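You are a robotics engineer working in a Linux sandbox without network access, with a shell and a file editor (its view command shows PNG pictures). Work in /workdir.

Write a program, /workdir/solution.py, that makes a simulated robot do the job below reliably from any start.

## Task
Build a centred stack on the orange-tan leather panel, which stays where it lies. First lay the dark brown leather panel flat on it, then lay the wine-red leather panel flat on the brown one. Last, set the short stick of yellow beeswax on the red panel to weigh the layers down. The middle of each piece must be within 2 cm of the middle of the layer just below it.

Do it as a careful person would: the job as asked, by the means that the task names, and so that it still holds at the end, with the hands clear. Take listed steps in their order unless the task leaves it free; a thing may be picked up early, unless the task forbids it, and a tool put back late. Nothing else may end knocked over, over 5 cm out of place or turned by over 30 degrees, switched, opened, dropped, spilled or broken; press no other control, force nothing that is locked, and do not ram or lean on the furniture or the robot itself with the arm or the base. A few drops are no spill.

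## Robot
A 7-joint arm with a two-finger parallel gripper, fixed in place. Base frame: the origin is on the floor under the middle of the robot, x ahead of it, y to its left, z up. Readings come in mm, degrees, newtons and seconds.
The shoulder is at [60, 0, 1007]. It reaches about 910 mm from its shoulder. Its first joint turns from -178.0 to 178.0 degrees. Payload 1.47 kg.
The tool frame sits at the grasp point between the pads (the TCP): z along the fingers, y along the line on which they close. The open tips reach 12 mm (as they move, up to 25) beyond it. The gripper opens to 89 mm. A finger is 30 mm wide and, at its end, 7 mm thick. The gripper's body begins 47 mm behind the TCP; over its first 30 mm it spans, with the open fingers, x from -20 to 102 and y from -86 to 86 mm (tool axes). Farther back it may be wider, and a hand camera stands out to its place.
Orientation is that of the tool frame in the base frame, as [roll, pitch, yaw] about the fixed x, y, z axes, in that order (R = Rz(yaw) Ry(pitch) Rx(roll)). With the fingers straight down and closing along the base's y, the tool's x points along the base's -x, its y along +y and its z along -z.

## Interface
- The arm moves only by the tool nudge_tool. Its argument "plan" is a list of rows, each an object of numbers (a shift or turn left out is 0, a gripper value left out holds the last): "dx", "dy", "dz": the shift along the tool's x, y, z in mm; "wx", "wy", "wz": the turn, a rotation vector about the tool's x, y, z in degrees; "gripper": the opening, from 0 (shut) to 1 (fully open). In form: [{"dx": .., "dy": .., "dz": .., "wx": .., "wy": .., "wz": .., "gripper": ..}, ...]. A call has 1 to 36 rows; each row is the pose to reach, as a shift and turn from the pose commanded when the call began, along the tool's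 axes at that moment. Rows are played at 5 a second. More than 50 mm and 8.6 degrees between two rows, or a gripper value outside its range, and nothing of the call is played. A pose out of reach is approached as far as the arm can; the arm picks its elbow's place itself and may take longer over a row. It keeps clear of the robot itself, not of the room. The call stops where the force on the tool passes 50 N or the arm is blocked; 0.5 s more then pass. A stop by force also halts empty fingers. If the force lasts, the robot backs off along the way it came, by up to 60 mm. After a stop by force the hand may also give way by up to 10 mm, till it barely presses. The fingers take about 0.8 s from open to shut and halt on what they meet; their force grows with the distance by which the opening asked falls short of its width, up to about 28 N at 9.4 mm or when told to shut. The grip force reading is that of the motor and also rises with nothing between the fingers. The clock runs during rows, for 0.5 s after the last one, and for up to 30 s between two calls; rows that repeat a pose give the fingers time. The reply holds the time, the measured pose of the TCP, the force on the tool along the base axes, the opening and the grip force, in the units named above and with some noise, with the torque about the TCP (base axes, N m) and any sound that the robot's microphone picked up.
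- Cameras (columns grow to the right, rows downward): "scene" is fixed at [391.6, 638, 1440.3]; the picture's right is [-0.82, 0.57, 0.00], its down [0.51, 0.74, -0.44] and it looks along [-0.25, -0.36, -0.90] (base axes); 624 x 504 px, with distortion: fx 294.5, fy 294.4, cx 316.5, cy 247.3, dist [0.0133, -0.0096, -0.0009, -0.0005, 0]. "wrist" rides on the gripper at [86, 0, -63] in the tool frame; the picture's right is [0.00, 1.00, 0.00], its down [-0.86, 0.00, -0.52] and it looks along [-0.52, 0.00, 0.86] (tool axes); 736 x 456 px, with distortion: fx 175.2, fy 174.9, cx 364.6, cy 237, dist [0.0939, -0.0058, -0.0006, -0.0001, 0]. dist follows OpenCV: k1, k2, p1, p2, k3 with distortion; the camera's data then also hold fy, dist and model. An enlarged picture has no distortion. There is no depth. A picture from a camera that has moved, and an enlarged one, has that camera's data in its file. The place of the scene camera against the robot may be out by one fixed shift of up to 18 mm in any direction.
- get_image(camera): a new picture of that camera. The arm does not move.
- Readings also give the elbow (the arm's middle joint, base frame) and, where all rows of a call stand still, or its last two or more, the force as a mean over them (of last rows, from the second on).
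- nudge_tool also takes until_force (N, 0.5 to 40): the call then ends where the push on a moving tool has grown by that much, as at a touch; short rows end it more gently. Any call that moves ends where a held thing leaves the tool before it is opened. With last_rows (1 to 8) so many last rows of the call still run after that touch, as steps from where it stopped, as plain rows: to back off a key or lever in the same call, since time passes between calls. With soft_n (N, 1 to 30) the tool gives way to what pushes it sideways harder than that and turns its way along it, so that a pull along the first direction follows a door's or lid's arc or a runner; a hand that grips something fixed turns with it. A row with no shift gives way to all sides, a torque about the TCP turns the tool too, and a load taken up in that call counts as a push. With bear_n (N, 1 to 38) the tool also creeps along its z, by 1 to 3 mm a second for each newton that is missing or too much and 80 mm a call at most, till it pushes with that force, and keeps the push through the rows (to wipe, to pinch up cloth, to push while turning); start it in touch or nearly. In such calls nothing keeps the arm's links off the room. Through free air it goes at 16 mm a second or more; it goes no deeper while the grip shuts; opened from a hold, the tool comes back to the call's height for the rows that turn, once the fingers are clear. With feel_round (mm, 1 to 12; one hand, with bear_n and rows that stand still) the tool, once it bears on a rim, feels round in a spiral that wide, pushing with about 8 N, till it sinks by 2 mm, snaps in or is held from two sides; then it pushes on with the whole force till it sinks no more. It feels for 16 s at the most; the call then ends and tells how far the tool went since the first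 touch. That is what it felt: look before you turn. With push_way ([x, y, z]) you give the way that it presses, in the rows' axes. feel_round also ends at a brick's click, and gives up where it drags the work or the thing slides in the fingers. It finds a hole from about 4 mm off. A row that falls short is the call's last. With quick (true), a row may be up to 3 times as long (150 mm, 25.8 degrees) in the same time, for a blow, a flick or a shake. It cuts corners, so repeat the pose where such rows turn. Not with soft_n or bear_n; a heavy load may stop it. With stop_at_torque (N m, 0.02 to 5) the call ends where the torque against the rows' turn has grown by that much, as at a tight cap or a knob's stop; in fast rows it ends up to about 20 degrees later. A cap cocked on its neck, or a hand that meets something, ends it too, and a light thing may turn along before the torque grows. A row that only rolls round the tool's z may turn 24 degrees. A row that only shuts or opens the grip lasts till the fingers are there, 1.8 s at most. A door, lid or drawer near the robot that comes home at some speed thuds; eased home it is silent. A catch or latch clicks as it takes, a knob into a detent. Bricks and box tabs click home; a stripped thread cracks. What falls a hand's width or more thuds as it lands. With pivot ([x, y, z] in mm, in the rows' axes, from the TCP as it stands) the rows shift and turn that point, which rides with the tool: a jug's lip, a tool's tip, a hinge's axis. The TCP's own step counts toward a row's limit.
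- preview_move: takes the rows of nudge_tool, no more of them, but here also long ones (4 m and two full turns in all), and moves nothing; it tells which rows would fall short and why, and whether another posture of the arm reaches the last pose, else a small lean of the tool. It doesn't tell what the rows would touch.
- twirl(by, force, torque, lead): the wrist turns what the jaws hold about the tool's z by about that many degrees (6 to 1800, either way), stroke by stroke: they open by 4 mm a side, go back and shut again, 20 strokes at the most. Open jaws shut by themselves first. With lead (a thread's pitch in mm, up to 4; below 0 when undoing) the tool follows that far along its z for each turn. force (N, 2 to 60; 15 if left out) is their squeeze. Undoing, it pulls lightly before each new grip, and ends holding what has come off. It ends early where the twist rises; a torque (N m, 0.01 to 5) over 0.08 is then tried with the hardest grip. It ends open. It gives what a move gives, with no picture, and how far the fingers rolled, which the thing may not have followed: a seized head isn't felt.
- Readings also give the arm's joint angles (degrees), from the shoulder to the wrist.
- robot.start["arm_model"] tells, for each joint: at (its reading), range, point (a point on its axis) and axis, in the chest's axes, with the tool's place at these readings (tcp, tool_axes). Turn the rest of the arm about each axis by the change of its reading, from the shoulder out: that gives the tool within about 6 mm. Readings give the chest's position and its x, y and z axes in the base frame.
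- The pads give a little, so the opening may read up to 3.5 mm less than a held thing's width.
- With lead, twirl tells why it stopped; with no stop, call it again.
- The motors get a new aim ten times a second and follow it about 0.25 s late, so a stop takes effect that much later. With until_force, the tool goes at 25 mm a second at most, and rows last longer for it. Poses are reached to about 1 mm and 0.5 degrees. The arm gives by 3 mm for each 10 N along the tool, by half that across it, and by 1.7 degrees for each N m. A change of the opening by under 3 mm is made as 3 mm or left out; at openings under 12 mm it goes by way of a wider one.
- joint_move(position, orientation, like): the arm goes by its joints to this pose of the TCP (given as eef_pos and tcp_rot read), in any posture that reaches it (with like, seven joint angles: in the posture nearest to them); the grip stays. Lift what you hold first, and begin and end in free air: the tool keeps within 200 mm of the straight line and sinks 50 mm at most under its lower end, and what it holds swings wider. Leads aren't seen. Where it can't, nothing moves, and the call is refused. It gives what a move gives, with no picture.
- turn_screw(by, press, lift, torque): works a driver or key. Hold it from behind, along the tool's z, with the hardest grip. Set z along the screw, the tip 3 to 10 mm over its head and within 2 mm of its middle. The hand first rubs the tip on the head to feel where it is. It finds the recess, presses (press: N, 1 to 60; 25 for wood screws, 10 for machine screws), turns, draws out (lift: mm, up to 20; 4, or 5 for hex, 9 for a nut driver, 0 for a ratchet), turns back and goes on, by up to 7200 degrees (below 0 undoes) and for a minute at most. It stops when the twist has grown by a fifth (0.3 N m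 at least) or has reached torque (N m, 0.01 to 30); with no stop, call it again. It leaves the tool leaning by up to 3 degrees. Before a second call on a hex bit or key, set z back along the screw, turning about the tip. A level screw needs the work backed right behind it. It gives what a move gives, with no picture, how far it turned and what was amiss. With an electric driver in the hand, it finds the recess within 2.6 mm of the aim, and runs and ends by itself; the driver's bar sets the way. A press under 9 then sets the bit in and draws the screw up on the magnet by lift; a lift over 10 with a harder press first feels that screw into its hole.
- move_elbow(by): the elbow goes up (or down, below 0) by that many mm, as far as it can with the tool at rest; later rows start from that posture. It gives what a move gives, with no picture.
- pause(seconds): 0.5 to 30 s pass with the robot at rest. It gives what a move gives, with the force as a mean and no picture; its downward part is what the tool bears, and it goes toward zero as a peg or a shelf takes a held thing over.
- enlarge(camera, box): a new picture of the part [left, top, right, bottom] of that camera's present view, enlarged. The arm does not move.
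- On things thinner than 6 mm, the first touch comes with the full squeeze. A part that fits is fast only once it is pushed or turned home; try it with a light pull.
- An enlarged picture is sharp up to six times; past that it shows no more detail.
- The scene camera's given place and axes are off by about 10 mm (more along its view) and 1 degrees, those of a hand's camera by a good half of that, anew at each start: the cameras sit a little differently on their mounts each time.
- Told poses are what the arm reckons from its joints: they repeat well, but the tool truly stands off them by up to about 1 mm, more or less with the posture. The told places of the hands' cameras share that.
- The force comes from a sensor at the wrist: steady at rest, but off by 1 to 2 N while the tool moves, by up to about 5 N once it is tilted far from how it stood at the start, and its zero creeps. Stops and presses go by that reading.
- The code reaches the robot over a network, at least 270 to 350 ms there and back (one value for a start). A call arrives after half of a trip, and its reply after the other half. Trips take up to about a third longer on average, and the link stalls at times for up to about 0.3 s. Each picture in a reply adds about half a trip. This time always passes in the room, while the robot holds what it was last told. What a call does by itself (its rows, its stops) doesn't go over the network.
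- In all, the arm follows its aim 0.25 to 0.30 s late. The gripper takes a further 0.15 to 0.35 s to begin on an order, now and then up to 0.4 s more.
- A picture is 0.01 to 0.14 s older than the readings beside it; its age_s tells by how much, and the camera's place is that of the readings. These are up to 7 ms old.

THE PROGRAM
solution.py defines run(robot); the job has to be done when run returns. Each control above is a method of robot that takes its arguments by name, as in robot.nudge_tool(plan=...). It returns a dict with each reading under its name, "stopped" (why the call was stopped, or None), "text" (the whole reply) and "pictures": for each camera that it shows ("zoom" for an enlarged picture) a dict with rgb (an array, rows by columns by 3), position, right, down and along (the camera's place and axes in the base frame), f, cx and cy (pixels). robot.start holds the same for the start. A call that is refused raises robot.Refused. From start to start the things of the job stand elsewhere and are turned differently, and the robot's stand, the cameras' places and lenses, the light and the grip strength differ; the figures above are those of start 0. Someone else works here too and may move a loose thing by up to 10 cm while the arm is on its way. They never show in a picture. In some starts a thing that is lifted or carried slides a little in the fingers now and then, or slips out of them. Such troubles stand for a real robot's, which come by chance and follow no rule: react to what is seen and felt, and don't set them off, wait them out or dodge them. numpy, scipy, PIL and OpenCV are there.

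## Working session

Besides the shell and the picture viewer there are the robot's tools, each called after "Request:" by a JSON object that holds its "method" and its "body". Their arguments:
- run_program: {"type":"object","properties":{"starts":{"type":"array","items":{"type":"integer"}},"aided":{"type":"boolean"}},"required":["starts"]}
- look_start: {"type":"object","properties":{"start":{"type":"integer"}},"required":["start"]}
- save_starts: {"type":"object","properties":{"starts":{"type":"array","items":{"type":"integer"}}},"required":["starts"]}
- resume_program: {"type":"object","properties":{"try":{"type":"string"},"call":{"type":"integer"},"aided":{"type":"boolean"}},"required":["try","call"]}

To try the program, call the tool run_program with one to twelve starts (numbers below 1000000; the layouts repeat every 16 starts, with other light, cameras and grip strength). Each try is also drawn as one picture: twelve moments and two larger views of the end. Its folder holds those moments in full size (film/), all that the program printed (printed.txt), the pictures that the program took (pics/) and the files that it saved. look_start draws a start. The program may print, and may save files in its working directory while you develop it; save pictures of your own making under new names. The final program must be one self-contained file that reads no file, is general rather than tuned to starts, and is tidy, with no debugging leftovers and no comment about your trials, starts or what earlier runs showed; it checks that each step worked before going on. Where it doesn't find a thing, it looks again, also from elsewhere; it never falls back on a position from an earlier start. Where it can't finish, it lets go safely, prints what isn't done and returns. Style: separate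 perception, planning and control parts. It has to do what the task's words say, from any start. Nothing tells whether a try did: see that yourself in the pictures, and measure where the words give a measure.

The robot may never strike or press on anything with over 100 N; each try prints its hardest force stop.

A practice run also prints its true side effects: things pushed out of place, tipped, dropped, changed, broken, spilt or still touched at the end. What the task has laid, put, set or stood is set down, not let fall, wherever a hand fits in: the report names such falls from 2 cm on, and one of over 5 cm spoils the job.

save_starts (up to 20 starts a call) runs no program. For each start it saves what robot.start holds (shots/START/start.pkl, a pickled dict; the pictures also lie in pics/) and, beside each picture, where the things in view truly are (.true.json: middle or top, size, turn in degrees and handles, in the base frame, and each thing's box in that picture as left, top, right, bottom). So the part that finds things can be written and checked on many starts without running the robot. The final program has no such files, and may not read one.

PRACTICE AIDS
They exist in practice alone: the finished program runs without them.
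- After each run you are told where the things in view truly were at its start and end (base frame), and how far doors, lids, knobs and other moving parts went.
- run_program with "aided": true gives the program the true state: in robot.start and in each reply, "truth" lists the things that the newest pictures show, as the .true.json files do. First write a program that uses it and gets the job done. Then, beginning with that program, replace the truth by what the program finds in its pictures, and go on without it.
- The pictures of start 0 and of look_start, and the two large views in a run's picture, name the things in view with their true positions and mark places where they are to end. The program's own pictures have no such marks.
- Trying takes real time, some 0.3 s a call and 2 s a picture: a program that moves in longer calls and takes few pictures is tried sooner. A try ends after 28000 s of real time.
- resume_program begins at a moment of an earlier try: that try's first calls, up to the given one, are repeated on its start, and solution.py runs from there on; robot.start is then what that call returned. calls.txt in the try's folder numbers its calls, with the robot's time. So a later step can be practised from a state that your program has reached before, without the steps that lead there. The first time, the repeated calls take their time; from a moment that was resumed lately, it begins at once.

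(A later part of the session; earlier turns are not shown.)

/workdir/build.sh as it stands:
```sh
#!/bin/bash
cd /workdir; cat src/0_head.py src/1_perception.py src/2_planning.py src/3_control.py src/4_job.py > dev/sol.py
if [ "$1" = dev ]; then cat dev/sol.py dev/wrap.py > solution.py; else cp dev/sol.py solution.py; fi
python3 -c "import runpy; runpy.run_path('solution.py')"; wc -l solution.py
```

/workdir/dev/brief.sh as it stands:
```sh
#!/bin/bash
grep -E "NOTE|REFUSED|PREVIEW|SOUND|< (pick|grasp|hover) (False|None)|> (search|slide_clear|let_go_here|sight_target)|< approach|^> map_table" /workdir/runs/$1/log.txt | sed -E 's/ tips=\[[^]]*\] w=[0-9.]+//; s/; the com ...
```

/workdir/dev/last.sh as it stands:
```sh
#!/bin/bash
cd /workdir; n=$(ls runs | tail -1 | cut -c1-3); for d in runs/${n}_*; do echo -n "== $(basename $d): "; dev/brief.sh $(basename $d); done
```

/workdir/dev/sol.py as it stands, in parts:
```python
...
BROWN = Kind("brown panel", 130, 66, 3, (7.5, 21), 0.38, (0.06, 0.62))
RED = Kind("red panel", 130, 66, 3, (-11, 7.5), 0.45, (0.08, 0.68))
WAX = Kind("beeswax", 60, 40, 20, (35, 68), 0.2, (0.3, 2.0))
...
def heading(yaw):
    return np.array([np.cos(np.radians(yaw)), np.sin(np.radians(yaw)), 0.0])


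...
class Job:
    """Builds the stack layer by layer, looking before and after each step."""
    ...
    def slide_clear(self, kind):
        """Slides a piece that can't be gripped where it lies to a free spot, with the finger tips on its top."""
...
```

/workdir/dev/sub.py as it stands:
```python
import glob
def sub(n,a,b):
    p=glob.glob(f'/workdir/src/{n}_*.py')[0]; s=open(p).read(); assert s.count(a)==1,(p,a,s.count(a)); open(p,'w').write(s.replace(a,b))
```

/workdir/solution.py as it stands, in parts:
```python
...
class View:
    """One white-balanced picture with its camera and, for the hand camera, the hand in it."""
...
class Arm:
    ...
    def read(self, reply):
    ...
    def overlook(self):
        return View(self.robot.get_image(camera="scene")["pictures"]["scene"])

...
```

```bash
cd /workdir && dev/last.sh; cat runs/017_start111/log.txt | cut -c1-220 | sed -n 1,80p
```

```text
== 017_start104: AG(t0 s66 a0.0 b0 o76 l0) t=55.1 False ;AG(t0 s66 a0.0 b0 o76 l0) t=83.5 False ;< grasp False t=97.3 ;< pick False t=99.1 ;AG(t0 s66 a30.0 b0 o74 l0) t=103.8 False ;AG(t90 s60 a0.0 b0.0 o82 l0) t=133.4 False ;
== 017_start105: AG(t0 s66 a20.0 b0 o76 l8) t=54.8 False ;AG(t0 s66 a0.0 b0 o76 l0) t=91.5 False ;AG(t270 s60 a0.0 b0.0 o70 l20) t=121.9 False ;
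== 017_start106: AG(t0 s66 a0.0 b0 o76 l0) t=53.4 False ;AG(t0 s66 a-30.0 b0 o76 l0) t=84.9 False ;AG(t0 s40 a0.0 b0.0 o62 l0) t=114.3 False ;> search bee;< pick False t=123.5 ;AG(t0 s40 a0.0 b0.0 o62 l0) t=127.1 False ;
== 017_start107: AG(t0 s66 a30.0 b1.5 o75.0 l12) t=53.4 False ;AG(t0 s66 a0.0 b0 o76 l0) t=81.2 False ;AG(t0 s40 a0.0 b0.0 o62 l0) t=109.4 False ;
== 017_start108: AG(t0 s66 a0.0 b0 o76 l0) t=53.4 False ;AG(t0 s66 a0.0 b0 o74 l0) t=85.1 False ;SLIP;AG(t0 s40 a0.0 b0.0 o62 l0) t=114.8 False ;
== 017_start109: AG(t0 s66 a0.0 b0 o76 l0) t=53.5 False ;SLIP;AG(t0 s66 a0.0 b0 o76 l0) t=74.4 False ;AG(t0 s66 a0.0 b0 o76 l0) t=104.8 False ;AG(t0 s40 a0.0 b0.0 o62 l0) t=135.8 False ;
== 017_start110: AG(t0 s66 a0.0 b0 o76 l0) t=57.3 False ;AG(t0 s66 a20.0 b0 o76 l8) t=88.2 False ;AG(t270 s60 a0.0 b0.0 o82 l0) t=118.4 False ;> search bee;< pick False t=127.2 ;AG(t270 s60 a0.0 b0.0 o82 l0) t=130.7 False ;
== 017_start111: REFUSED joint_move it found no way there; nothing moved;AG(t0 s66 a-40.0 b0 o76 l32) t=50.9 False ;AG(t0 s66 a0.0 b0 o76 l20) t=78.8 False ;AG(t0 s40 a0.0 b0.0 o62 l16) t=115.2 False ;
> survey
  look 0 q [86, 23, 0, 90, 0, 62, 0] ('s', 165, 664, 761, -139) ('s', 206, 735, 761, -141) ('s', 184, 379, 761, -130) ('b', 3, 518, 770, 15)
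  look 1 q [85, 19, 5, 96, 3, 64, -72] ('s', 165, 664, 761, -139) ('s', 206, 735, 761, -141) ('s', 184, 379, 761, -130) ('b', 3, 518, 770, 15)
  look 2 q [37, 7, 18, 115, 31, 57, -96] ('s', 165, 664, 761, -139) ('s', 206, 735, 761, -141) ('s', 184, 379, 761, -130) ('b', 3, 518, 770, 15)
  look 3 q [81, -11, 4, 142, 2, 21, -2] ('s', 165, 664, 761, -139) ('s', 206, 735, 761, -141) ('s', 184, 379, 761, -130) ('b', 3, 518, 770, 15)
  REFUSED joint_move it found no way there; nothing moved
  look 4 q [84, 8, 34, 114, -37, 60, 100] ('s', 165, 664, 761, -139) ('s', 206, 735, 761, -141) ('s', 184, 379, 761, -130) ('b', 3, 518, 770, 15)
  look 5 q [81, 19, 1, 95, -5, 64, 73] ('s', 165, 664, 761, -139) ('s', 206, 735, 761, -141) ('s', 184, 379, 761, -130) ('b', 3, 518, 770, 15)
  > map_table [view,view,view,view]
  < map_table None t=18.3 tips=[143.3, 560.1, 940.1] w=88.8 
  > feel_for_table
    look 6 q [86, 31, 0, 104, 0, 45, 0] ('s', 165, 664, 761, -139) ('s', 206, 735, 761, -141) ('s', 184, 379, 761, -130) ('b', 3, 518, 770, 15)
    > touch_down P(96,565,745,86,0)
    < touch_down True t=38.5 tips=[96.4, 566.1, 760.3] w=20.0 
  < feel_for_table None t=40.3 tips=[96.2, 564.5, 884.4] w=20.0 
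  > map_table [view,view,view,view]
  < map_table None t=40.3 tips=[96.2, 564.5, 884.4] w=20.0 
< survey None t=40.3 tips=[96.2, 564.5, 884.4] w=20.0 ora(205.8,736.1,760.3,128) bro(165.3,664.4,760.3,131) red(184.2,378.3,760.3,140) bee(2.6,516.5,760.3,15) False 
> approach bro ora
  look 7 q [52, 35, 24, 100, 26, 34, -81] ('s', 165, 664, 761, -139) ('s', 206, 735, 761, -141) ('s', 184, 379, 761, -130) ('b', 3, 518, 770, 15)
< approach G(t0 s66 a-40.0 b0 o76 l32) t=50.9 tips=[191.9, 634.1, 825.3] w=75.5 ora(205.8,736.1,760.3,128) bro(165.7,664.3,760.3,131) red(184.2,378.3,760.3,140) bee(2.6,516.5,760.3,15) False 
> pick bro G(t0 s66 a-40.0 b0 o76 l32)
  look 8 q [52, 42, 24, 99, 26, 29, -83] ('s', 165, 664, 761, -139) ('s', 206, 735, 761, -141) ('s', 184, 379, 761, -130) ('b', 3, 518, 770, 15)
  > grasp bro(165.7,664.3,760.3,131) G(t0 s66 a-40.0 b0 o76 l32) P(190,637,783,131,32)
    > touch_down P(190,637,779,131,32)
    < touch_down True t=60.3 tips=[192.5, 633.9, 760.7] w=75.5 
  < grasp True t=62.1 tips=[191.4, 634.0, 761.0] w=65.9 
< pick True t=62.1 tips=[191.4, 634.0, 761.0] w=65.9 
> deliver ora
  > carry_to P(229,707,788,128,32) 30.0
  < carry_to True t=64.5 tips=[231.0, 704.7, 788.6] w=65.9 
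  > hover bro(205.8,736.1,763.3,128) ora
    look 9 q [57, 54, 20, 75, 19, 38, -75] ('s', 205, 736, 775, -141) ('s', 204, 735, 761, -143) ('s', 184, 379, 761, -130) ('b', 3, 518, 770, 15)
  < hover P(230,707,788,128,32) t=66.2 tips=[230.9, 705.2, 774.1] w=65.9 G(t0 s66 a-39.7 b0.0 o76 l32)
  > touch_down P(230,707,777,128,32)
  < touch_down True t=70.5 tips=[231.3, 705.4, 763.5] w=65.9 
< deliver True t=72.2 tips=[231.5, 704.0, 765.6] w=75.2 
> inspect bro
  look 10 q [56, 45, 21, 73, 17, 48, -69] ('s', 205, 736, 764, -141) ('s', 204, 736, 761, -143) ('s', 184, 379, 761, -130) ('b', 3, 518, 770, 15)
< inspect None t=74.0 tips=[231.8, 704.2, 885.3] w=75.2 ora(205.8,736.1,760.3,128) red(184.2,378.3,760.3,140) bee(2.6,516.5,760.3,15) bro(205.9,736.4,763.3,128) False 
> approach red bro
  look 11 q [44, -5, 21, 145, 34, 39, -101] ('s', 205, 736, 764, -141) ('s', 204, 736, 761, -143) ('s', 184, 379, 761, -130) ('b', 3, 518, 770, 15)
< approach G(t0 s66 a0.0 b0 o76 l20) t=78.8 tips=[184.5, 377.6, 829.1] w=75.2 ora(205.8,736.1,760.3,128) red(184.9,379.0,760.3,140) bee(2.6,516.5,760.3,15) bro(205.9,736.4,763.3,128) False 
> pick red G(t0 s66 a0.0 b0 o76 l20)
  look 12 q [45, 6, 23, 146, 39, 27, -107] ('s', 205, 736, 764, -141) ('s', 204, 736, 761, -143) ('s', 184, 379, 761, -130) ('b', 3, 518, 770, 15)
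  > grasp red(184.9,379.0,760.3,140) G(t0 s66 a0.0 b0 o76 l20) P(179,384,781,140,20)
    > touch_down P(179,384,777,140,20)
    < touch_down True t=88.0 tips=[185.1, 379.3, 760.5] w=75.2 
  < grasp True t=89.9 tips=[185.2, 379.3, 760.5] w=65.9 
< pick True t=89.9 tips=[185.2, 379.3, 760.5] w=65.9 
> deliver bro
  > carry_to P(201,742,790,128,20) 30.0
  < carry_to True t=97.1 tips=[205.2, 736.2, 838.7] w=65.9 
  > hover red(205.9,736.4,766.3,128) bro
    look 13 q [67, 65, 18, 51, 0, 54, -55] ('s', 205, 736, 764, -141) ('s', 204, 736, 761, -143) ('s', 206, 737, 776, -141) ('b', 3, 518, 770, 15)
  < hover P(202,742,790,128,20) t=100.5 tips=[206.6, 736.1, 775.3] w=65.9 G(t0 s66 a0.6 b0.0 o76 l20)
  > touch_down P(202,742,776,128,20)
  < touch_down True t=104.8 tips=[206.4, 736.9, 766.4] w=65.9 
< deliver True t=106.6 tips=[207.0, 735.6, 768.7] w=74.9 
> inspect red
  look 14 q [67, 59, 19, 43, -1, 66, -53] ('s', 205, 736, 764, -141) ('s', 204, 736, 761, -143) ('s', 205, 737, 767, -141) ('b', 3, 518, 770, 15)
< inspect None t=108.3 tips=[207.0, 735.6, 885.9] w=75.2 ora(205.8,736.1,760.3,128) bee(2.6,516.5,760.3,15) bro(205.9,736.4,763.3,128) red(206.3,737.4,766.3,129) False 
> approach bee red
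  look 15 q [102, 17, -1, 115, -21, 49, 100] ('s', 205, 736, 764, -141) ('s', 204, 736, 761, -143) ('s', 205, 737, 767, -141) ('b', 3, 518, 770, 15)
< approach G(t0 s40 a0.0 b0.0 o62 l16) t=115.2 tips=[2.5, 516.5, 835.7] w=62.1 ora(205.8,736.1,760.3,128) bee(1.1,516.9,760.3,15) bro(205.9,736.4,763.3,128) red(206.3,737.4,766.3,129) False 
> pick bee G(t0 s40 a0.0 b0.0 o62 l16)
  look 16 q [102, 22, -1, 117, -23, 43, 103] ('s', 205, 736, 764, -141) ('s', 204, 736, 761, -143) ('s', 205, 737, 767, -141) ('b', 3, 518, 770, 15)
  > grasp bee(1.1,516.9,760.3,15) G(t0 s40 a0.0 b0.0 o62 l16) P(10,519,795,15,16)
  < grasp True t=126.0 tips=[1.1, 516.8, 770.9] w=40.0 
< pick True t=126.0 tips=[1.1, 516.8, 770.9] w=40.0 
> deliver red
  > carry_to P(204,745,808,109,16) 30.0
  < carry_to True t=130.6 tips=[205.7, 737.3, 802.0] w=40.0 
  > hover bee(206.3,737.4,769.3,129) red
    look 17 q [65, 63, 25, 52, -16, 54, -26] ('s', 205, 736, 764, -141) ('s', 204, 736, 761, -143) ('s', 205, 737, 767, -141) ('b', 206, 739, 790, 108)
  < hover P(205,745,808,109,16) t=132.0 tips=[207.3, 737.2, 790.0] w=40.0 G(t0 s40 a0.0 b0.0 o62 l16)
  > touch_down P(205,745,791,109,16)
  < touch_down True t=136.8 tips=[207.5, 737.7, 779.0] w=40.0 
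< deliver True t=138.6 tips=[207.6, 737.4, 780.2] w=49.3 
> inspect bee
```

```bash
cd /workdir && cat > dev/force.py <<'EOF'

# ---- dev: force the rarely used branches
_done=set()
_approach=Job.approach; _hover=Job.hover; _goal=Job.goal_for; _inspect=Job.inspect
def approach(self,kind,below):
    if kind is BROWN and 'slide' not in _done:
        _done.add('slide'); self.slide_clear(kind); return None
    return _approach(self,kind,below)
def hover(self,goal,below):
    if ('h',goal.kind) not in _done:
        _done.add(('h',goal.kind)); return None
    return _hover(self,goal,below)
def goal_for(self,kind,below):
    g=_goal(self,kind,below)
    if kind in (RED,WAX) and ('g',kind) not in _done and below is not None:
        g=replace(g,base=g.base+18*heading(g.yaw+40))
    return g
def inspect(self,kind):
    _done.add(('g',kind)); return _inspect(self,kind)
Job.approach=approach; Job.hover=hover; Job.goal_for=goal_for; Job.inspect=inspect
EOF
cat dev/sol.py dev/force.py dev/wrap.py > solution.py; python3 -c "import runpy; runpy.run_path('solution.py')"
```

```text
(no output)
```

Request:
{"method": "run_program", "body": {"starts": [96,98,101,103], "aided": true}}

```text
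start 96: the program ran to its end; ended at 227 s after 131 calls; force stops 0; side effects: none; picture: runs/018_start96/film.png
truly, at the start (base frame, mm): stiff leather panel middle [496.0, 363.0, 761.0], turned 176.0 degrees; stiff leather panel middle [607.0, 440.0, 761.0], turned -106.0 degrees; stiff leather panel middle [669.0, 235.0, 761.0], turned -175.0 degrees; beeswax block middle [382.0, 441.0, 770.0], turned -8.0 degrees; rubber stamp middle [580.0, -68.0, 799.0], turned -100.0 degrees; job card middle [532.0, 53.0, 761.0], turned -176.0 degrees; ink pad middle [415.0, -48.0, 768.0], turned 180.0 degrees; empty bobbin middle [550.0, 152.0, 766.0], turned -140.0 degrees; empty bobbin middle [500.0, 152.0, 766.0], turned -100.0 degrees; empty bobbin middle [600.0, 152.0, 766.0], turned 180.0 degrees; zip tape middle [725.0, 30.0, 763.0], turned to -0.0 degrees (shut 0.0, open 100.0); zip tape middle [730.0, 95.0, 762.0], turned to -0.0 degrees (shut 0.0, open 100.0); zip tape middle [760.0, 50.0, 762.0], turned to 0.0 degrees (shut 0.0, open 100.0); zip tape middle [790.0, 38.0, 763.0], turned to 0.0 degrees (shut 0.0, open 100.0); zip tape middle [735.0, 153.0, 762.0], turned to 0.0 degrees (shut 0.0, open 100.0); gold-toothed zip middle [763.0, 117.0, 762.0], turned 180.0 degrees
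truly, at the end (base frame, mm): stiff leather panel middle [608.0, 440.0, 764.0], turned 74.0 degrees; stiff leather panel middle [607.0, 440.0, 761.0], turned -106.0 degrees; stiff leather panel middle [607.0, 440.0, 767.0], turned 75.0 degrees; beeswax block middle [607.0, 442.0, 779.0], turned -15.0 degrees; zip tape middle [759.0, 391.0, 762.0], turned to 0.0 degrees (shut 0.0, open 100.0); zip slider middle [759.0, 388.0, 762.0], slid to -0.0 (shut 0.0, open 312.0); zip pull middle [759.0, 376.0, 765.0], turned to -0.0 degrees (shut 0.0, open 165.0); stiff leather panel middle [585.0, 282.0, 761.0], turned 178.0 degrees; zip tape middle [791.0, 414.0, 764.0], turned to 0.0 degrees (shut 0.0, open 100.0); zip tape middle [756.0, 330.0, 761.0], turned to 0.0 degrees (shut 0.0, open 100.0); zip tape middle [789.0, 346.0, 763.0], turned to -0.0 degrees (shut 0.0, open 100.0); zip pull middle [814.0, 434.0, 765.0], turned to -0.0 degrees (shut 0.0, open 165.0); zip slider middle [813.0, 424.0, 762.0], slid to -0.0 (shut 0.0, open 364.0); zip tape middle [815.0, 409.0, 763.0], turned to -0.0 degrees (shut 0.0, open 100.0); zip tape middle [749.0, 271.0, 762.0], turned to -0.0 degrees (shut 0.0, open 100.0); fine metal zip middle [789.0, 282.0, 764.0], turned -180.0 degrees
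truly, parts that move: zip tape turns from 0 (shut) to 100 (open) degrees: -0 at the start, -0 to -0 on the way, -0 at the end; zip tape turns from 0 (shut) to 100 (open) degrees: -0 at the start, -0 to -0 on the way, -0 at the end; zip tape turns from 0 (shut) to 100 (open) degrees: 0 at the start, 0 to 0 on the way, 0 at the end; zip tape turns from 0 (shut) to 100 (open) degrees: 0 at the start, 0 to 0 on the way, 0 at the end; zip tape turns from 0 (shut) to 100 (open) degrees: 0 at the start, 0 to 0 on the way, 0 at the end; zip pull turns from 0 (shut) to 165 (open) degrees: -0 at the start, -0 to -0 on the way, -0 at the end; zip tape turns from 0 (shut) to 100 (open) degrees: 0 at the start, 0 to 0 on the way, 0 at the end; zip tape turns from 0 (shut) to 100 (open) degrees: 0 at the start, 0 to 0 on the way, 0 at the end
The brown panel lies 0 mm off the middle of the orange panel.
The red panel lies 0 mm off the middle of the brown panel.
The beeswax lies 4 mm off the middle of the red panel.

start 98: the program ran to its end; ended at 238 s after 135 calls; force stops 0; side effects: none; picture: runs/018_start98/film.png
truly, at the start (base frame, mm): stiff leather panel middle [186.0, 500.0, 761.0], turned -139.0 degrees; stiff leather panel middle [158.0, 747.0, 761.0], turned 117.0 degrees; stiff leather panel middle [432.0, 510.0, 761.0], turned -130.0 degrees; beeswax block middle [39.0, 556.0, 770.0], turned -118.0 degrees; felt dauber middle [124.0, 421.0, 787.0], turned -135.0 degrees; nail brush middle [216.0, 329.0, 777.0], turned -45.0 degrees; stiff leather panel middle [322.0, 506.0, 761.0], turned -137.0 degrees; empty bobbin middle [353.0, 354.0, 766.0], turned -55.0 degrees; empty bobbin middle [389.0, 389.0, 766.0], turned -95.0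 degrees
truly, at the end (base frame, mm): stiff leather panel middle [156.0, 753.0, 764.0], turned 118.0 degrees; stiff leather panel middle [158.0, 747.0, 761.0], turned 117.0 degrees; stiff leather panel middle [156.0, 749.0, 767.0], turned -63.0 degrees; beeswax block middle [158.0, 750.0, 779.0], turned -123.0 degrees; zip tape middle [260.0, 813.0, 762.0], turned to 0.0 degrees (shut 0.0, open 100.0); zip slider middle [262.0, 811.0, 762.0], slid to -0.0 (shut 0.0, open 312.0); zip pull middle [270.0, 803.0, 765.0], turned to -0.0 degrees (shut 0.0, open 165.0); zip tape middle [300.0, 768.0, 761.0], turned to 0.0 degrees (shut 0.0, open 100.0); zip tape middle [266.0, 852.0, 764.0], turned to 0.0 degrees (shut 0.0, open 100.0); zip tape middle [313.0, 803.0, 763.0], turned to -0.0 degrees (shut 0.0, open 100.0); zip pull middle [268.0, 883.0, 765.0], turned to -0.0 degrees (shut 0.0, open 165.0); zip slider middle [275.0, 875.0, 762.0], slid to -0.0 (shut 0.0, open 364.0); zip tape middle [286.0, 866.0, 763.0], turned to -0.0 degrees (shut 0.0, open 100.0); zip tape middle [326.0, 820.0, 762.0], turned to 0.0 degrees (shut 0.0, open 100.0); zip tape middle [337.0, 721.0, 762.0], turned to -0.0 degrees (shut 0.0, open 100.0); zip tape middle [293.0, 883.0, 761.0], turned to -0.0 degrees (shut 0.0, open 100.0)
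truly, parts that move: zip tape turns from 0 (shut) to 100 (open) degrees: -0 at the start, -0 to -0 on the way, -0 at the end; zip tape turns from 0 (shut) to 100 (open) degrees: 0 at the start, 0 to 0 on the way, 0 at the end; zip pull turns from 0 (shut) to 165 (open) degrees: -0 at the start, -0 to -0 on the way, -0 at the end; zip tape turns from 0 (shut) to 100 (open) degrees: 0 at the start, 0 to 0 on the way, 0 at the end; zip tape turns from 0 (shut) to 100 (open) degrees: -0 at the start, -0 to -0 on the way, -0 at the end; zip tape turns from 0 (shut) to 100 (open) degrees: -0.1 at the start, -0.1 to -0.1 on the way, -0.1 at the end; zip slider slides from 0 (shut) to 176 (open) mm: 0 at the start, 0 to 0 on the way, 0 at the end; zip tape turns from 0 (shut) to 100 (open) degrees: -0 at the start, -0 to -0 on the way, -0 at the end
The brown panel lies 1 mm off the middle of the orange panel.
The red panel lies 1 mm off the middle of the brown panel.
The beeswax lies 1 mm off the middle of the red panel.

start 101: the program ran to its end; ended at 223 s after 131 calls; force stops 0; side effects: none; picture: runs/018_start101/film.png
truly, at the start (base frame, mm): stiff leather panel middle [525.0, 219.0, 761.0], turned 176.0 degrees; stiff leather panel middle [464.0, 364.0, 761.0], turned 80.0 degrees; stiff leather panel middle [438.0, 98.0, 761.0], turned -175.0 degrees; beeswax block middle [311.0, 406.0, 770.0], turned -78.0 degrees; felt dauber middle [335.0, 162.0, 787.0], turned 180.0 degrees
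truly, at the end (base frame, mm): stiff leather panel middle [465.0, 367.0, 764.0], turned 80.0 degrees; stiff leather panel middle [464.0, 364.0, 761.0], turned 80.0 degrees; stiff leather panel middle [465.0, 362.0, 767.0], turned -100.0 degrees; beeswax block middle [467.0, 362.0, 779.0], turned -11.0 degrees; felt dauber middle [335.0, 162.0, 787.0], turned 180.0 degrees; zip tape middle [706.0, 330.0, 761.0], turned to 0.0 degrees (shut 0.0, open 100.0); zip tape middle [709.0, 391.0, 762.0], turned to 0.0 degrees (shut 0.0, open 100.0); zip tape middle [699.0, 271.0, 762.0], turned to -0.0 degrees (shut 0.0, open 100.0); two-way coil zip middle [690.0, 213.0, 764.0], turned 180.0 degrees; zip tape middle [739.0, 346.0, 763.0], turned to -0.0 degrees (shut 0.0, open 100.0); zip tape middle [741.0, 414.0, 764.0], turned to 0.0 degrees (shut 0.0, open 100.0); fine metal zip middle [739.0, 282.0, 764.0], turned -180.0 degrees; stiff leather panel middle [535.0, 82.0, 761.0], turned 178.0 degrees; zip tape middle [761.0, 349.0, 762.0], turned to 0.0 degrees (shut 0.0, open 100.0); zip tape middle [729.0, 222.0, 765.0], turned to -0.1 degrees (shut 0.0, open 100.0); zip tape middle [757.0, 287.0, 762.0], turned to -0.0 degrees (shut 0.0, open 100.0)
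truly, parts that move: zip tape turns from 0 (shut) to 100 (open) degrees: -0 at the start, -0 to -0 on the way, -0 at the end; zip tape turns from 0 (shut) to 100 (open) degrees: 0 at the start, 0 to 0 on the way, 0 at the end; zip tape turns from 0 (shut) to 100 (open) degrees: 0 at the start, 0 to 0 on the way, 0 at the end; zip tape turns from 0 (shut) to 100 (open) degrees: 0 at the start, 0 to 0 on the way, 0 at the end; zip tape turns from 0 (shut) to 100 (open) degrees: -0.1 at the start, -0.1 to -0.1 on the way, -0.1 at the end; zip tape turns from 0 (shut) to 100 (open) degrees: 0 at the start, 0 to 0 on the way, 0 at the end; zip tape turns from 0 (shut) to 100 (open) degrees: -0 at the start, -0 to -0 on the way, -0 at the end; zip pull turns from 0 (shut) to 165 (open) degrees: -0 at the start, -0 to -0 on the way, -0 at the end
The brown panel lies 1 mm off the middle of the orange panel.
The red panel lies 1 mm off the middle of the brown panel.
The beeswax lies 1 mm off the middle of the red panel.

start 103: the program ran to its end; ended at 235 s after 133 calls; force stops 0; side effects: none; picture: runs/018_start103/film.png
truly, at the start (base frame, mm): stiff leather panel middle [252.0, 617.0, 761.0], turned -139.0 degrees; stiff leather panel middle [314.0, 680.0, 761.0], turned 39.0 degrees; stiff leather panel middle [293.0, 421.0, 761.0], turned -130.0 degrees; beeswax block middle [88.0, 604.0, 770.0], turned 22.0 degrees; empty bobbin middle [401.0, 377.0, 766.0], turned -55.0 degrees; empty bobbin middle [436.0, 412.0, 766.0], turned -95.0 degrees; nail brush middle [263.0, 352.0, 777.0], turned -45.0 degrees; job card middle [493.0, 330.0, 761.0], turned -131.0 degrees; empty bobbin middle [472.0, 448.0, 766.0], turned -135.0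 degrees; ink pad middle [482.0, 176.0, 768.0], turned -135.0 degrees; stiff leather panel middle [369.0, 529.0, 761.0], turned -137.0 degrees; rubber stamp middle [613.0, 278.0, 799.0], turned -55.0 degrees; felt dauber middle [171.0, 444.0, 787.0], turned -135.0 degrees; zip tape middle [562.0, 534.0, 763.0], turned to -0.0 degrees (shut 0.0, open 100.0); zip tape middle [520.0, 584.0, 762.0], turned to -0.0 degrees (shut 0.0, open 100.0); zip tape middle [572.0, 573.0, 762.0], turned to 0.0 degrees (shut 0.0, open 100.0)
truly, at the end (base frame, mm): stiff leather panel middle [313.0, 679.0, 764.0], turned -141.0 degrees; stiff leather panel middle [314.0, 682.0, 767.0], turned 38.0 degrees; beeswax block middle [314.0, 686.0, 779.0], turned 88.0 degrees; zip tape middle [371.0, 768.0, 761.0], turned to 0.0 degrees (shut 0.0, open 100.0); zip tape middle [408.0, 721.0, 762.0], turned to -0.0 degrees (shut 0.0, open 100.0); zip pull middle [341.0, 803.0, 765.0], turned to -0.0 degrees (shut 0.0, open 165.0); zip slider middle [333.0, 811.0, 762.0], slid to -0.0 (shut 0.0, open 312.0); zip tape middle [330.0, 813.0, 762.0], turned to 0.0 degrees (shut 0.0, open 100.0); fine metal zip middle [428.0, 758.0, 764.0], turned -135.0 degrees; zip tape middle [384.0, 803.0, 763.0], turned to -0.0 degrees (shut 0.0, open 100.0); two-way coil zip middle [443.0, 674.0, 764.0], turned -135.0 degrees; zip pull middle [466.0, 709.0, 768.0], turned to -0.0 degrees (shut 0.0, open 165.0); zip tape middle [464.0, 708.0, 765.0], turned to -0.1 degrees (shut 0.0, open 100.0); zip tape middle [438.0, 774.0, 762.0], turned to -0.0 degrees (shut 0.0, open 100.0); zip tape middle [397.0, 820.0, 762.0], turned to 0.0 degrees (shut 0.0, open 100.0); zip slider middle [470.0, 704.0, 765.0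], slid to 0.0 (shut 0.0, open 176.0)
truly, parts that move: zip tape turns from 0 (shut) to 100 (open) degrees: -0 at the start, -0 to -0 on the way, -0 at the end; zip tape turns from 0 (shut) to 100 (open) degrees: -0 at the start, -0 to -0 on the way, -0 at the end; zip tape turns from 0 (shut) to 100 (open) degrees: 0 at the start, 0 to 0 on the way, 0 at the end; zip tape turns from 0 (shut) to 100 (open) degrees: 0 at the start, 0 to 0 on the way, 0 at the end; zip tape turns from 0 (shut) to 100 (open) degrees: -0 at the start, -0 to -0 on the way, -0 at the end; zip pull turns from 0 (shut) to 165 (open) degrees: -0 at the start, -0 to -0 on the way, -0 at the end; zip slider slides from 0 (shut) to 312 (open) mm: -0 at the start, -0 to -0 on the way, -0 at the end; zip tape turns from 0 (shut) to 100 (open) degrees: 0 at the start, 0 to 0 on the way, 0 at the end
The brown panel lies 1 mm off the middle of the orange panel.
The red panel lies 1 mm off the middle of the brown panel.
The beeswax lies 2 mm off the middle of the red panel.
```

```bash
cd /workdir && dev/last.sh; grep -E "^ *(>|<) (slide_clear|inspect|sight_target|deliver)" runs/018_start98/log.txt | cut -c1-230; grep look runs/018_start98/log.txt | sed -n '7,16p' | cut -c1-170
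```

```text
== 018_start101: > slide_clear bro;ANone t=63.7 False ;AG(t0 s66 a0.0 b0 o76 l0) t=69.6 False ;< hover None t=85.7 G(t0 s66 a0.0 b0.0 o76 l0);> sight_target ora;AG(t180 s66 a0.0 b0 o76 l0) t=106.7 False ;< hover None t=122.9 G(t180 s66 a0.0 b0.0 o76 l0);> sight_target bro;AG(t180 s66 a0.0 b0 o76 l0) t=141.2 False ;AG(t270 s60 a0.0 b0.0 o82 l0) t=164.5 False ;< hover None t=178.8 G(t270 s60 a0.0 b0.0 o82 l0);> sight_target red;AG(t180 s40 a0.0 b0.0 o62 l0) t=200.5 False ;
== 018_start103: > slide_clear bro;ANone t=65.4 False ;AG(t0 s66 a0.0 b0 o76 l12) t=71.3 False ;< hover None t=85.6 G(t0 s66 a0.0 b0.0 o76 l12);> sight_target ora;AG(t0 s66 a40.0 b0 o76 l8) t=105.6 False ;PREVIEW would fall short: row 29, 30 (row 29: the arm is stretched; short by 5.0 mm and 90.0 degrees; another posture of the arm reaches the last pose);< hover None t=127.1 G(t0 s66 a40.0 b0.0 o76 l8);> sight_target bro;AG(t180 s66 a0.0 b0 o76 l12) t=149.5 False ;AG(t0 s40 a0.0 b0.0 o62 l8) t=176.2 False ;< hover None t=191.5 G(t0 s40 a0.0 b0.0 o62 l8);> sight_target red;AG(t0 s40 a0.0 b0.0 o62 l8) t=210.8 False ;
== 018_start96: > slide_clear bro;ANone t=66.0 False ;AG(t0 s66 a0.0 b0 o76 l0) t=72.1 False ;< hover None t=87.9 G(t0 s66 a0.0 b0.0 o76 l0);> sight_target ora;AG(t0 s66 a-10.0 b0 o76 l0) t=109.0 False ;< hover None t=124.9 G(t0 s66 a-10.0 b0.0 o76 l0);> sight_target bro;AG(t0 s66 a0.0 b0 o76 l8) t=145.5 False ;AG(t180 s40 a0.0 b0.0 o62 l8) t=170.3 False ;< hover None t=185.2 G(t180 s40 a0.0 b0.0 o62 l8);> sight_target red;AG(t180 s40 a0.0 b0.0 o62 l8) t=204.5 False ;
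== 018_start98: > slide_clear bro;ANone t=67.2 False ;AG(t0 s66 a0.0 b0 o76 l24) t=74.7 False ;< hover None t=91.9 G(t0 s66 a0.0 b0.0 o76 l24);> sight_target ora;AG(t180 s66 a-20.0 b0 o72 l40) t=113.3 False ;< hover None t=129.6 G(t180 s66 a-20.0 b0.0 o72 l40);> sight_target bro;AG(t180 s66 a0.0 b0 o76 l28) t=148.9 False ;AG(t0 s40 a0.0 b0.0 o62 l12) t=179.5 False ;< hover None t=194.4 G(t0 s40 a0.0 b0.0 o62 l12);> sight_target red;AG(t0 s40 a0.0 b0.0 o62 l16) t=214.6 False ;
  > slide_clear bro
    > inspect bro
    < inspect None t=67.2 tips=[200.8, 499.7, 881.4] w=20.5 ora(158.7,748.4,760.3,27) bro(199.2,502.8,760.3,131) red(433.0,509.6,760.3,140) bee(37.8,559.2,760.3,62) False 
  < slide_clear None t=67.2 tips=[200.8, 499.7, 881.4] w=20.5 
> deliver ora
  > sight_target ora
  < sight_target True t=94.4 tips=[200.8, 662.9, 789.7] w=66.0 ora(157.2,748.6,760.3,26) red(433.0,509.6,760.3,140) bee(37.8,559.2,760.3,62) False G(t0 s66 a-0.7 b0.0 o76 l24)
< deliver True t=105.4 tips=[155.6, 748.1, 766.4] w=74.8 
> inspect bro
< inspect None t=107.3 tips=[156.5, 747.8, 885.5] w=74.8 ora(157.2,748.6,760.3,26) red(433.0,509.6,760.3,140) bee(37.8,559.2,760.3,62) bro(157.1,749.0,763.3,26) False 
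> deliver bro
  > sight_target bro
  < sight_target True t=132.1 tips=[188.2, 671.3, 791.2] w=66.0 ora(157.2,748.6,760.3,26) bee(37.8,559.2,760.3,62) bro(156.1,748.9,763.3,26) False G(t180 s66 a-20.6 b0.0 o72 l40)
< deliver True t=142.9 tips=[143.3, 755.4, 768.4] w=74.8 
> inspect red
< inspect None t=144.8 tips=[142.5, 755.1, 885.4] w=74.8 ora(157.2,748.6,760.3,26) bee(37.8,559.2,760.3,62) bro(156.7,748.7,763.3,26) red(163.1,765.5,766.3,-154) False 
> deliver bro
< deliver True t=167.7 tips=[155.1, 748.1, 768.7] w=74.8 
> inspect red
< inspect None t=169.5 tips=[155.5, 748.5, 884.6] w=74.8 ora(157.2,748.6,760.3,26) bee(37.8,559.2,760.3,62) bro(156.7,748.7,763.3,26) red(156.0,750.0,766.3,-153) False 
> deliver red
  > sight_target red
  < sight_target True t=196.7 tips=[227.7, 681.1, 794.9] w=40.0 ora(157.2,748.6,760.3,26) bro(156.7,748.7,763.3,26) red(155.6,749.9,766.3,-153) False G(t0 s40 a0.0 b0.0 o62 l12)
< deliver True t=208.7 tips=[148.2, 733.9, 773.5] w=48.8 
> inspect bee
< inspect None t=210.6 tips=[148.0, 733.8, 885.4] w=48.8 ora(157.2,748.6,760.3,26) bro(156.7,748.7,763.3,26) red(157.1,749.2,766.3,-153) bee(150.8,737.9,769.3,58) False 
> deliver red
< deliver True t=235.5 tips=[157.6, 748.6, 774.0] w=48.8 
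> inspect bee
< inspect None t=237.4 tips=[157.6, 749.3, 886.0] w=48.8 ora(157.2,748.6,760.3,26) bro(156.7,748.7,763.3,26) red(157.0,749.2,766.3,-153) bee(157.8,748.8,769.3,58) False 
    look 6 q [76, 42, 2, 86, -3, 53, 2] ('s', 186, 500, 761, -139) ('s', 158, 747, 761, 117) ('s', 432, 510, 761, -130) ('b', 39, 556, 770, -118)
    look 7 q [74, 22, 2, 118, -1, 40, 1] ('s', 186, 500, 761, -139) ('s', 158, 747, 761, 117) ('s', 432, 510, 761, -130) ('b', 39, 556, 770, -118)
      look 8 q [71, 13, 4, 111, -1, 56, -1] ('s', 198, 502, 761, -139) ('s', 158, 747, 761, 117) ('s', 432, 510, 761, -130) ('b', 39, 556, 770, -118)
  look 9 q [46, 16, 24, 125, 29, 33, -85] ('s', 198, 502, 761, -139) ('s', 158, 747, 761, 117) ('s', 432, 510, 761, -130) ('b', 39, 556, 770, -118)
  look 10 q [46, 23, 25, 126, 30, 25, -89] ('s', 198, 502, 761, -139) ('s', 158, 747, 761, 117) ('s', 432, 510, 761, -130) ('b', 39, 556, 770, -118)
    look 11 q [112, 50, -39, 87, 13, 38, 52] ('s', 201, 663, 790, 116, 1) ('s', 158, 747, 761, 117) ('s', 432, 510, 761, -130) ('b', 39, 556, 770, -118)
    look 12 q [103, 69, -35, 50, 13, 55, 59] ('s', 157, 748, 774, 116) ('s', 158, 747, 761, 117) ('s', 432, 510, 761, -130) ('b', 39, 556, 770, -118)
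  look 13 q [100, 64, -34, 41, 10, 68, 58] ('s', 157, 749, 764, 116) ('s', 158, 747, 761, 117) ('s', 432, 510, 761, -130) ('b', 39, 556, 770, -118)
  look 14 q [86, 53, -29, 70, -16, 74, 112] ('s', 157, 749, 764, 116) ('s', 158, 747, 761, 117) ('s', 432, 510, 761, -130) ('b', 39, 556, 770, -118)
  look 15 q [86, 58, -28, 70, -16, 69, 114] ('s', 157, 749, 764, 116) ('s', 158, 747, 761, 117) ('s', 432, 510, 761, -130) ('b', 39, 556, 770, -118)
```

```bash
cd /workdir && ./build.sh && python3 - <<'EOF'
import ast,re
s=open('solution.py').read()
t=ast.parse(s)
names=[n.name for n in ast.walk(t) if isinstance(n,(ast.FunctionDef,ast.ClassDef))]
names+=[x.id for n in ast.walk(t) if isinstance(n,ast.Assign) for tg in n.targets for x in ast.walk(tg) if isinstance(x,ast.Name)]
names+=[x.attr for n in ast.walk(t) if isinstance(n,ast.Assign) for tg in n.targets for x in ast.walk(tg) if isinstance(x,ast.Attribute)]
for n in sorted(set(names)):
    if len(re.findall(r'\b'+n+r'\b',s))<2: print('unused',n)
for i,l in enumerate(s.split('\n'),1):
    if len(l)>120: print(i,len(l))
print(max(map(len,s.split('\n'))))
EOF
grep -n "#" solution.py | grep -v "=====" ; grep -n "open(\|truth\|pickle" solution.py
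```

```text
1387 solution.py
unused overlook
unused run
118
18:# The things, the hand and their geometry
22:USUAL_TABLE_HEIGHT = 760.0   # for the first looks only; the table is then felt for
140:# Perception
258:    shown: float        # the share of its outline's area that shows its colour
259:    contradicted: float  # the share that is in sight but shows another colour
260:    edges: np.ndarray   # measured points on its edges
261:    sides: np.ndarray   # the side (0 to 3) of each of these
436:    LOW = 8.0   # the height given to whatever is neither bare cloth nor a tall tool
523:        self.pieces = {}   # by kind, in the order in which they were laid: later ones lie on top
578:# Planning
581:SAFE_HEIGHT = 125.0       # of the finger tips over the table, for free travel
582:FEELING_OPENING = 20.0    # of the fingers when they feel for the table or slide a piece
583:LEANS = (0, 8, 12, 16, 20, 24, 28, 32, 36, 40)   # a pad that is only just aslant pinches a thin edge badly
654:    turn: float      # the hand's yaw less the piece's
655:    span: float      # the piece's size between the pads
656:    ahead: float     # of the finger tips from the piece's middle, along the hand's yaw
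657:    aside: float     # the same to the hand's left, for a tight gap on one side
658:    rise: float      # of the finger tips over the piece's underside
845:# Control
965:# The job
970:    CENTRED = 11.0     # a layer that is farther off than this is laid again
980:        self.held = None   # kind and grip
1015:    # ---- looking
1154:    # ---- handling
```

```bash
cd /workdir && python3 - <<'EOF'
import sys
sys.path.insert(0,'dev')
from sub import sub
sub(3, '''    def overlook(self):
        return View(self.robot.get_image(camera="scene")["pictures"]["scene"])

''', '')
sub(1, '''    shown: float        # the share of its outline's area that shows its colour
    contradicted: float  # the share that is in sight but shows another colour
    edges: np.ndarray   # measured points on its edges
    sides: np.ndarray   # the side (0 to 3) of each of these
''', '''    shown: float          # the share of its outline's area that shows its colour
    contradicted: float   # the share that is in sight but shows another colour
    edges: np.ndarray     # measured points on its edges
    sides: np.ndarray     # the side (0 to 3) of each of these
''')
EOF
./build.sh; tail -25 solution.py; md5sum solution.py
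```

```text
1384 solution.py
            self.let_go_here()
        self.arm.rise_to(self.scene.table + SAFE_HEIGHT)


def middle_of(pieces):
    """The middle of the box round the pieces."""
    bases = np.array([piece.base for piece in pieces])
    return (bases.min(axis=0) + bases.max(axis=0)) / 2


def run(robot):
    job = Job(robot)
    for step in (job.build, job.withdraw):
        try:
            step()
        except (Stuck, robot.Refused) as reason:
            print(f"Stopped: {reason}.")
    unbuilt = job.unbuilt()
    if unbuilt:
        print("Not done: laying the " + ", the ".join(kind.name for kind in unbuilt) + ".")
        return
    pieces = job.scene.pieces
    for below, kind in zip(LAYERS, LAYERS[1:]):
        print(f"The {kind.name} lies {gap(pieces[kind].base, pieces[below].base):.0f} mm "
              f"off the middle of the {below.name}.")
2502cdce8a94de2a3340e59d9bf44202  solution.py
```

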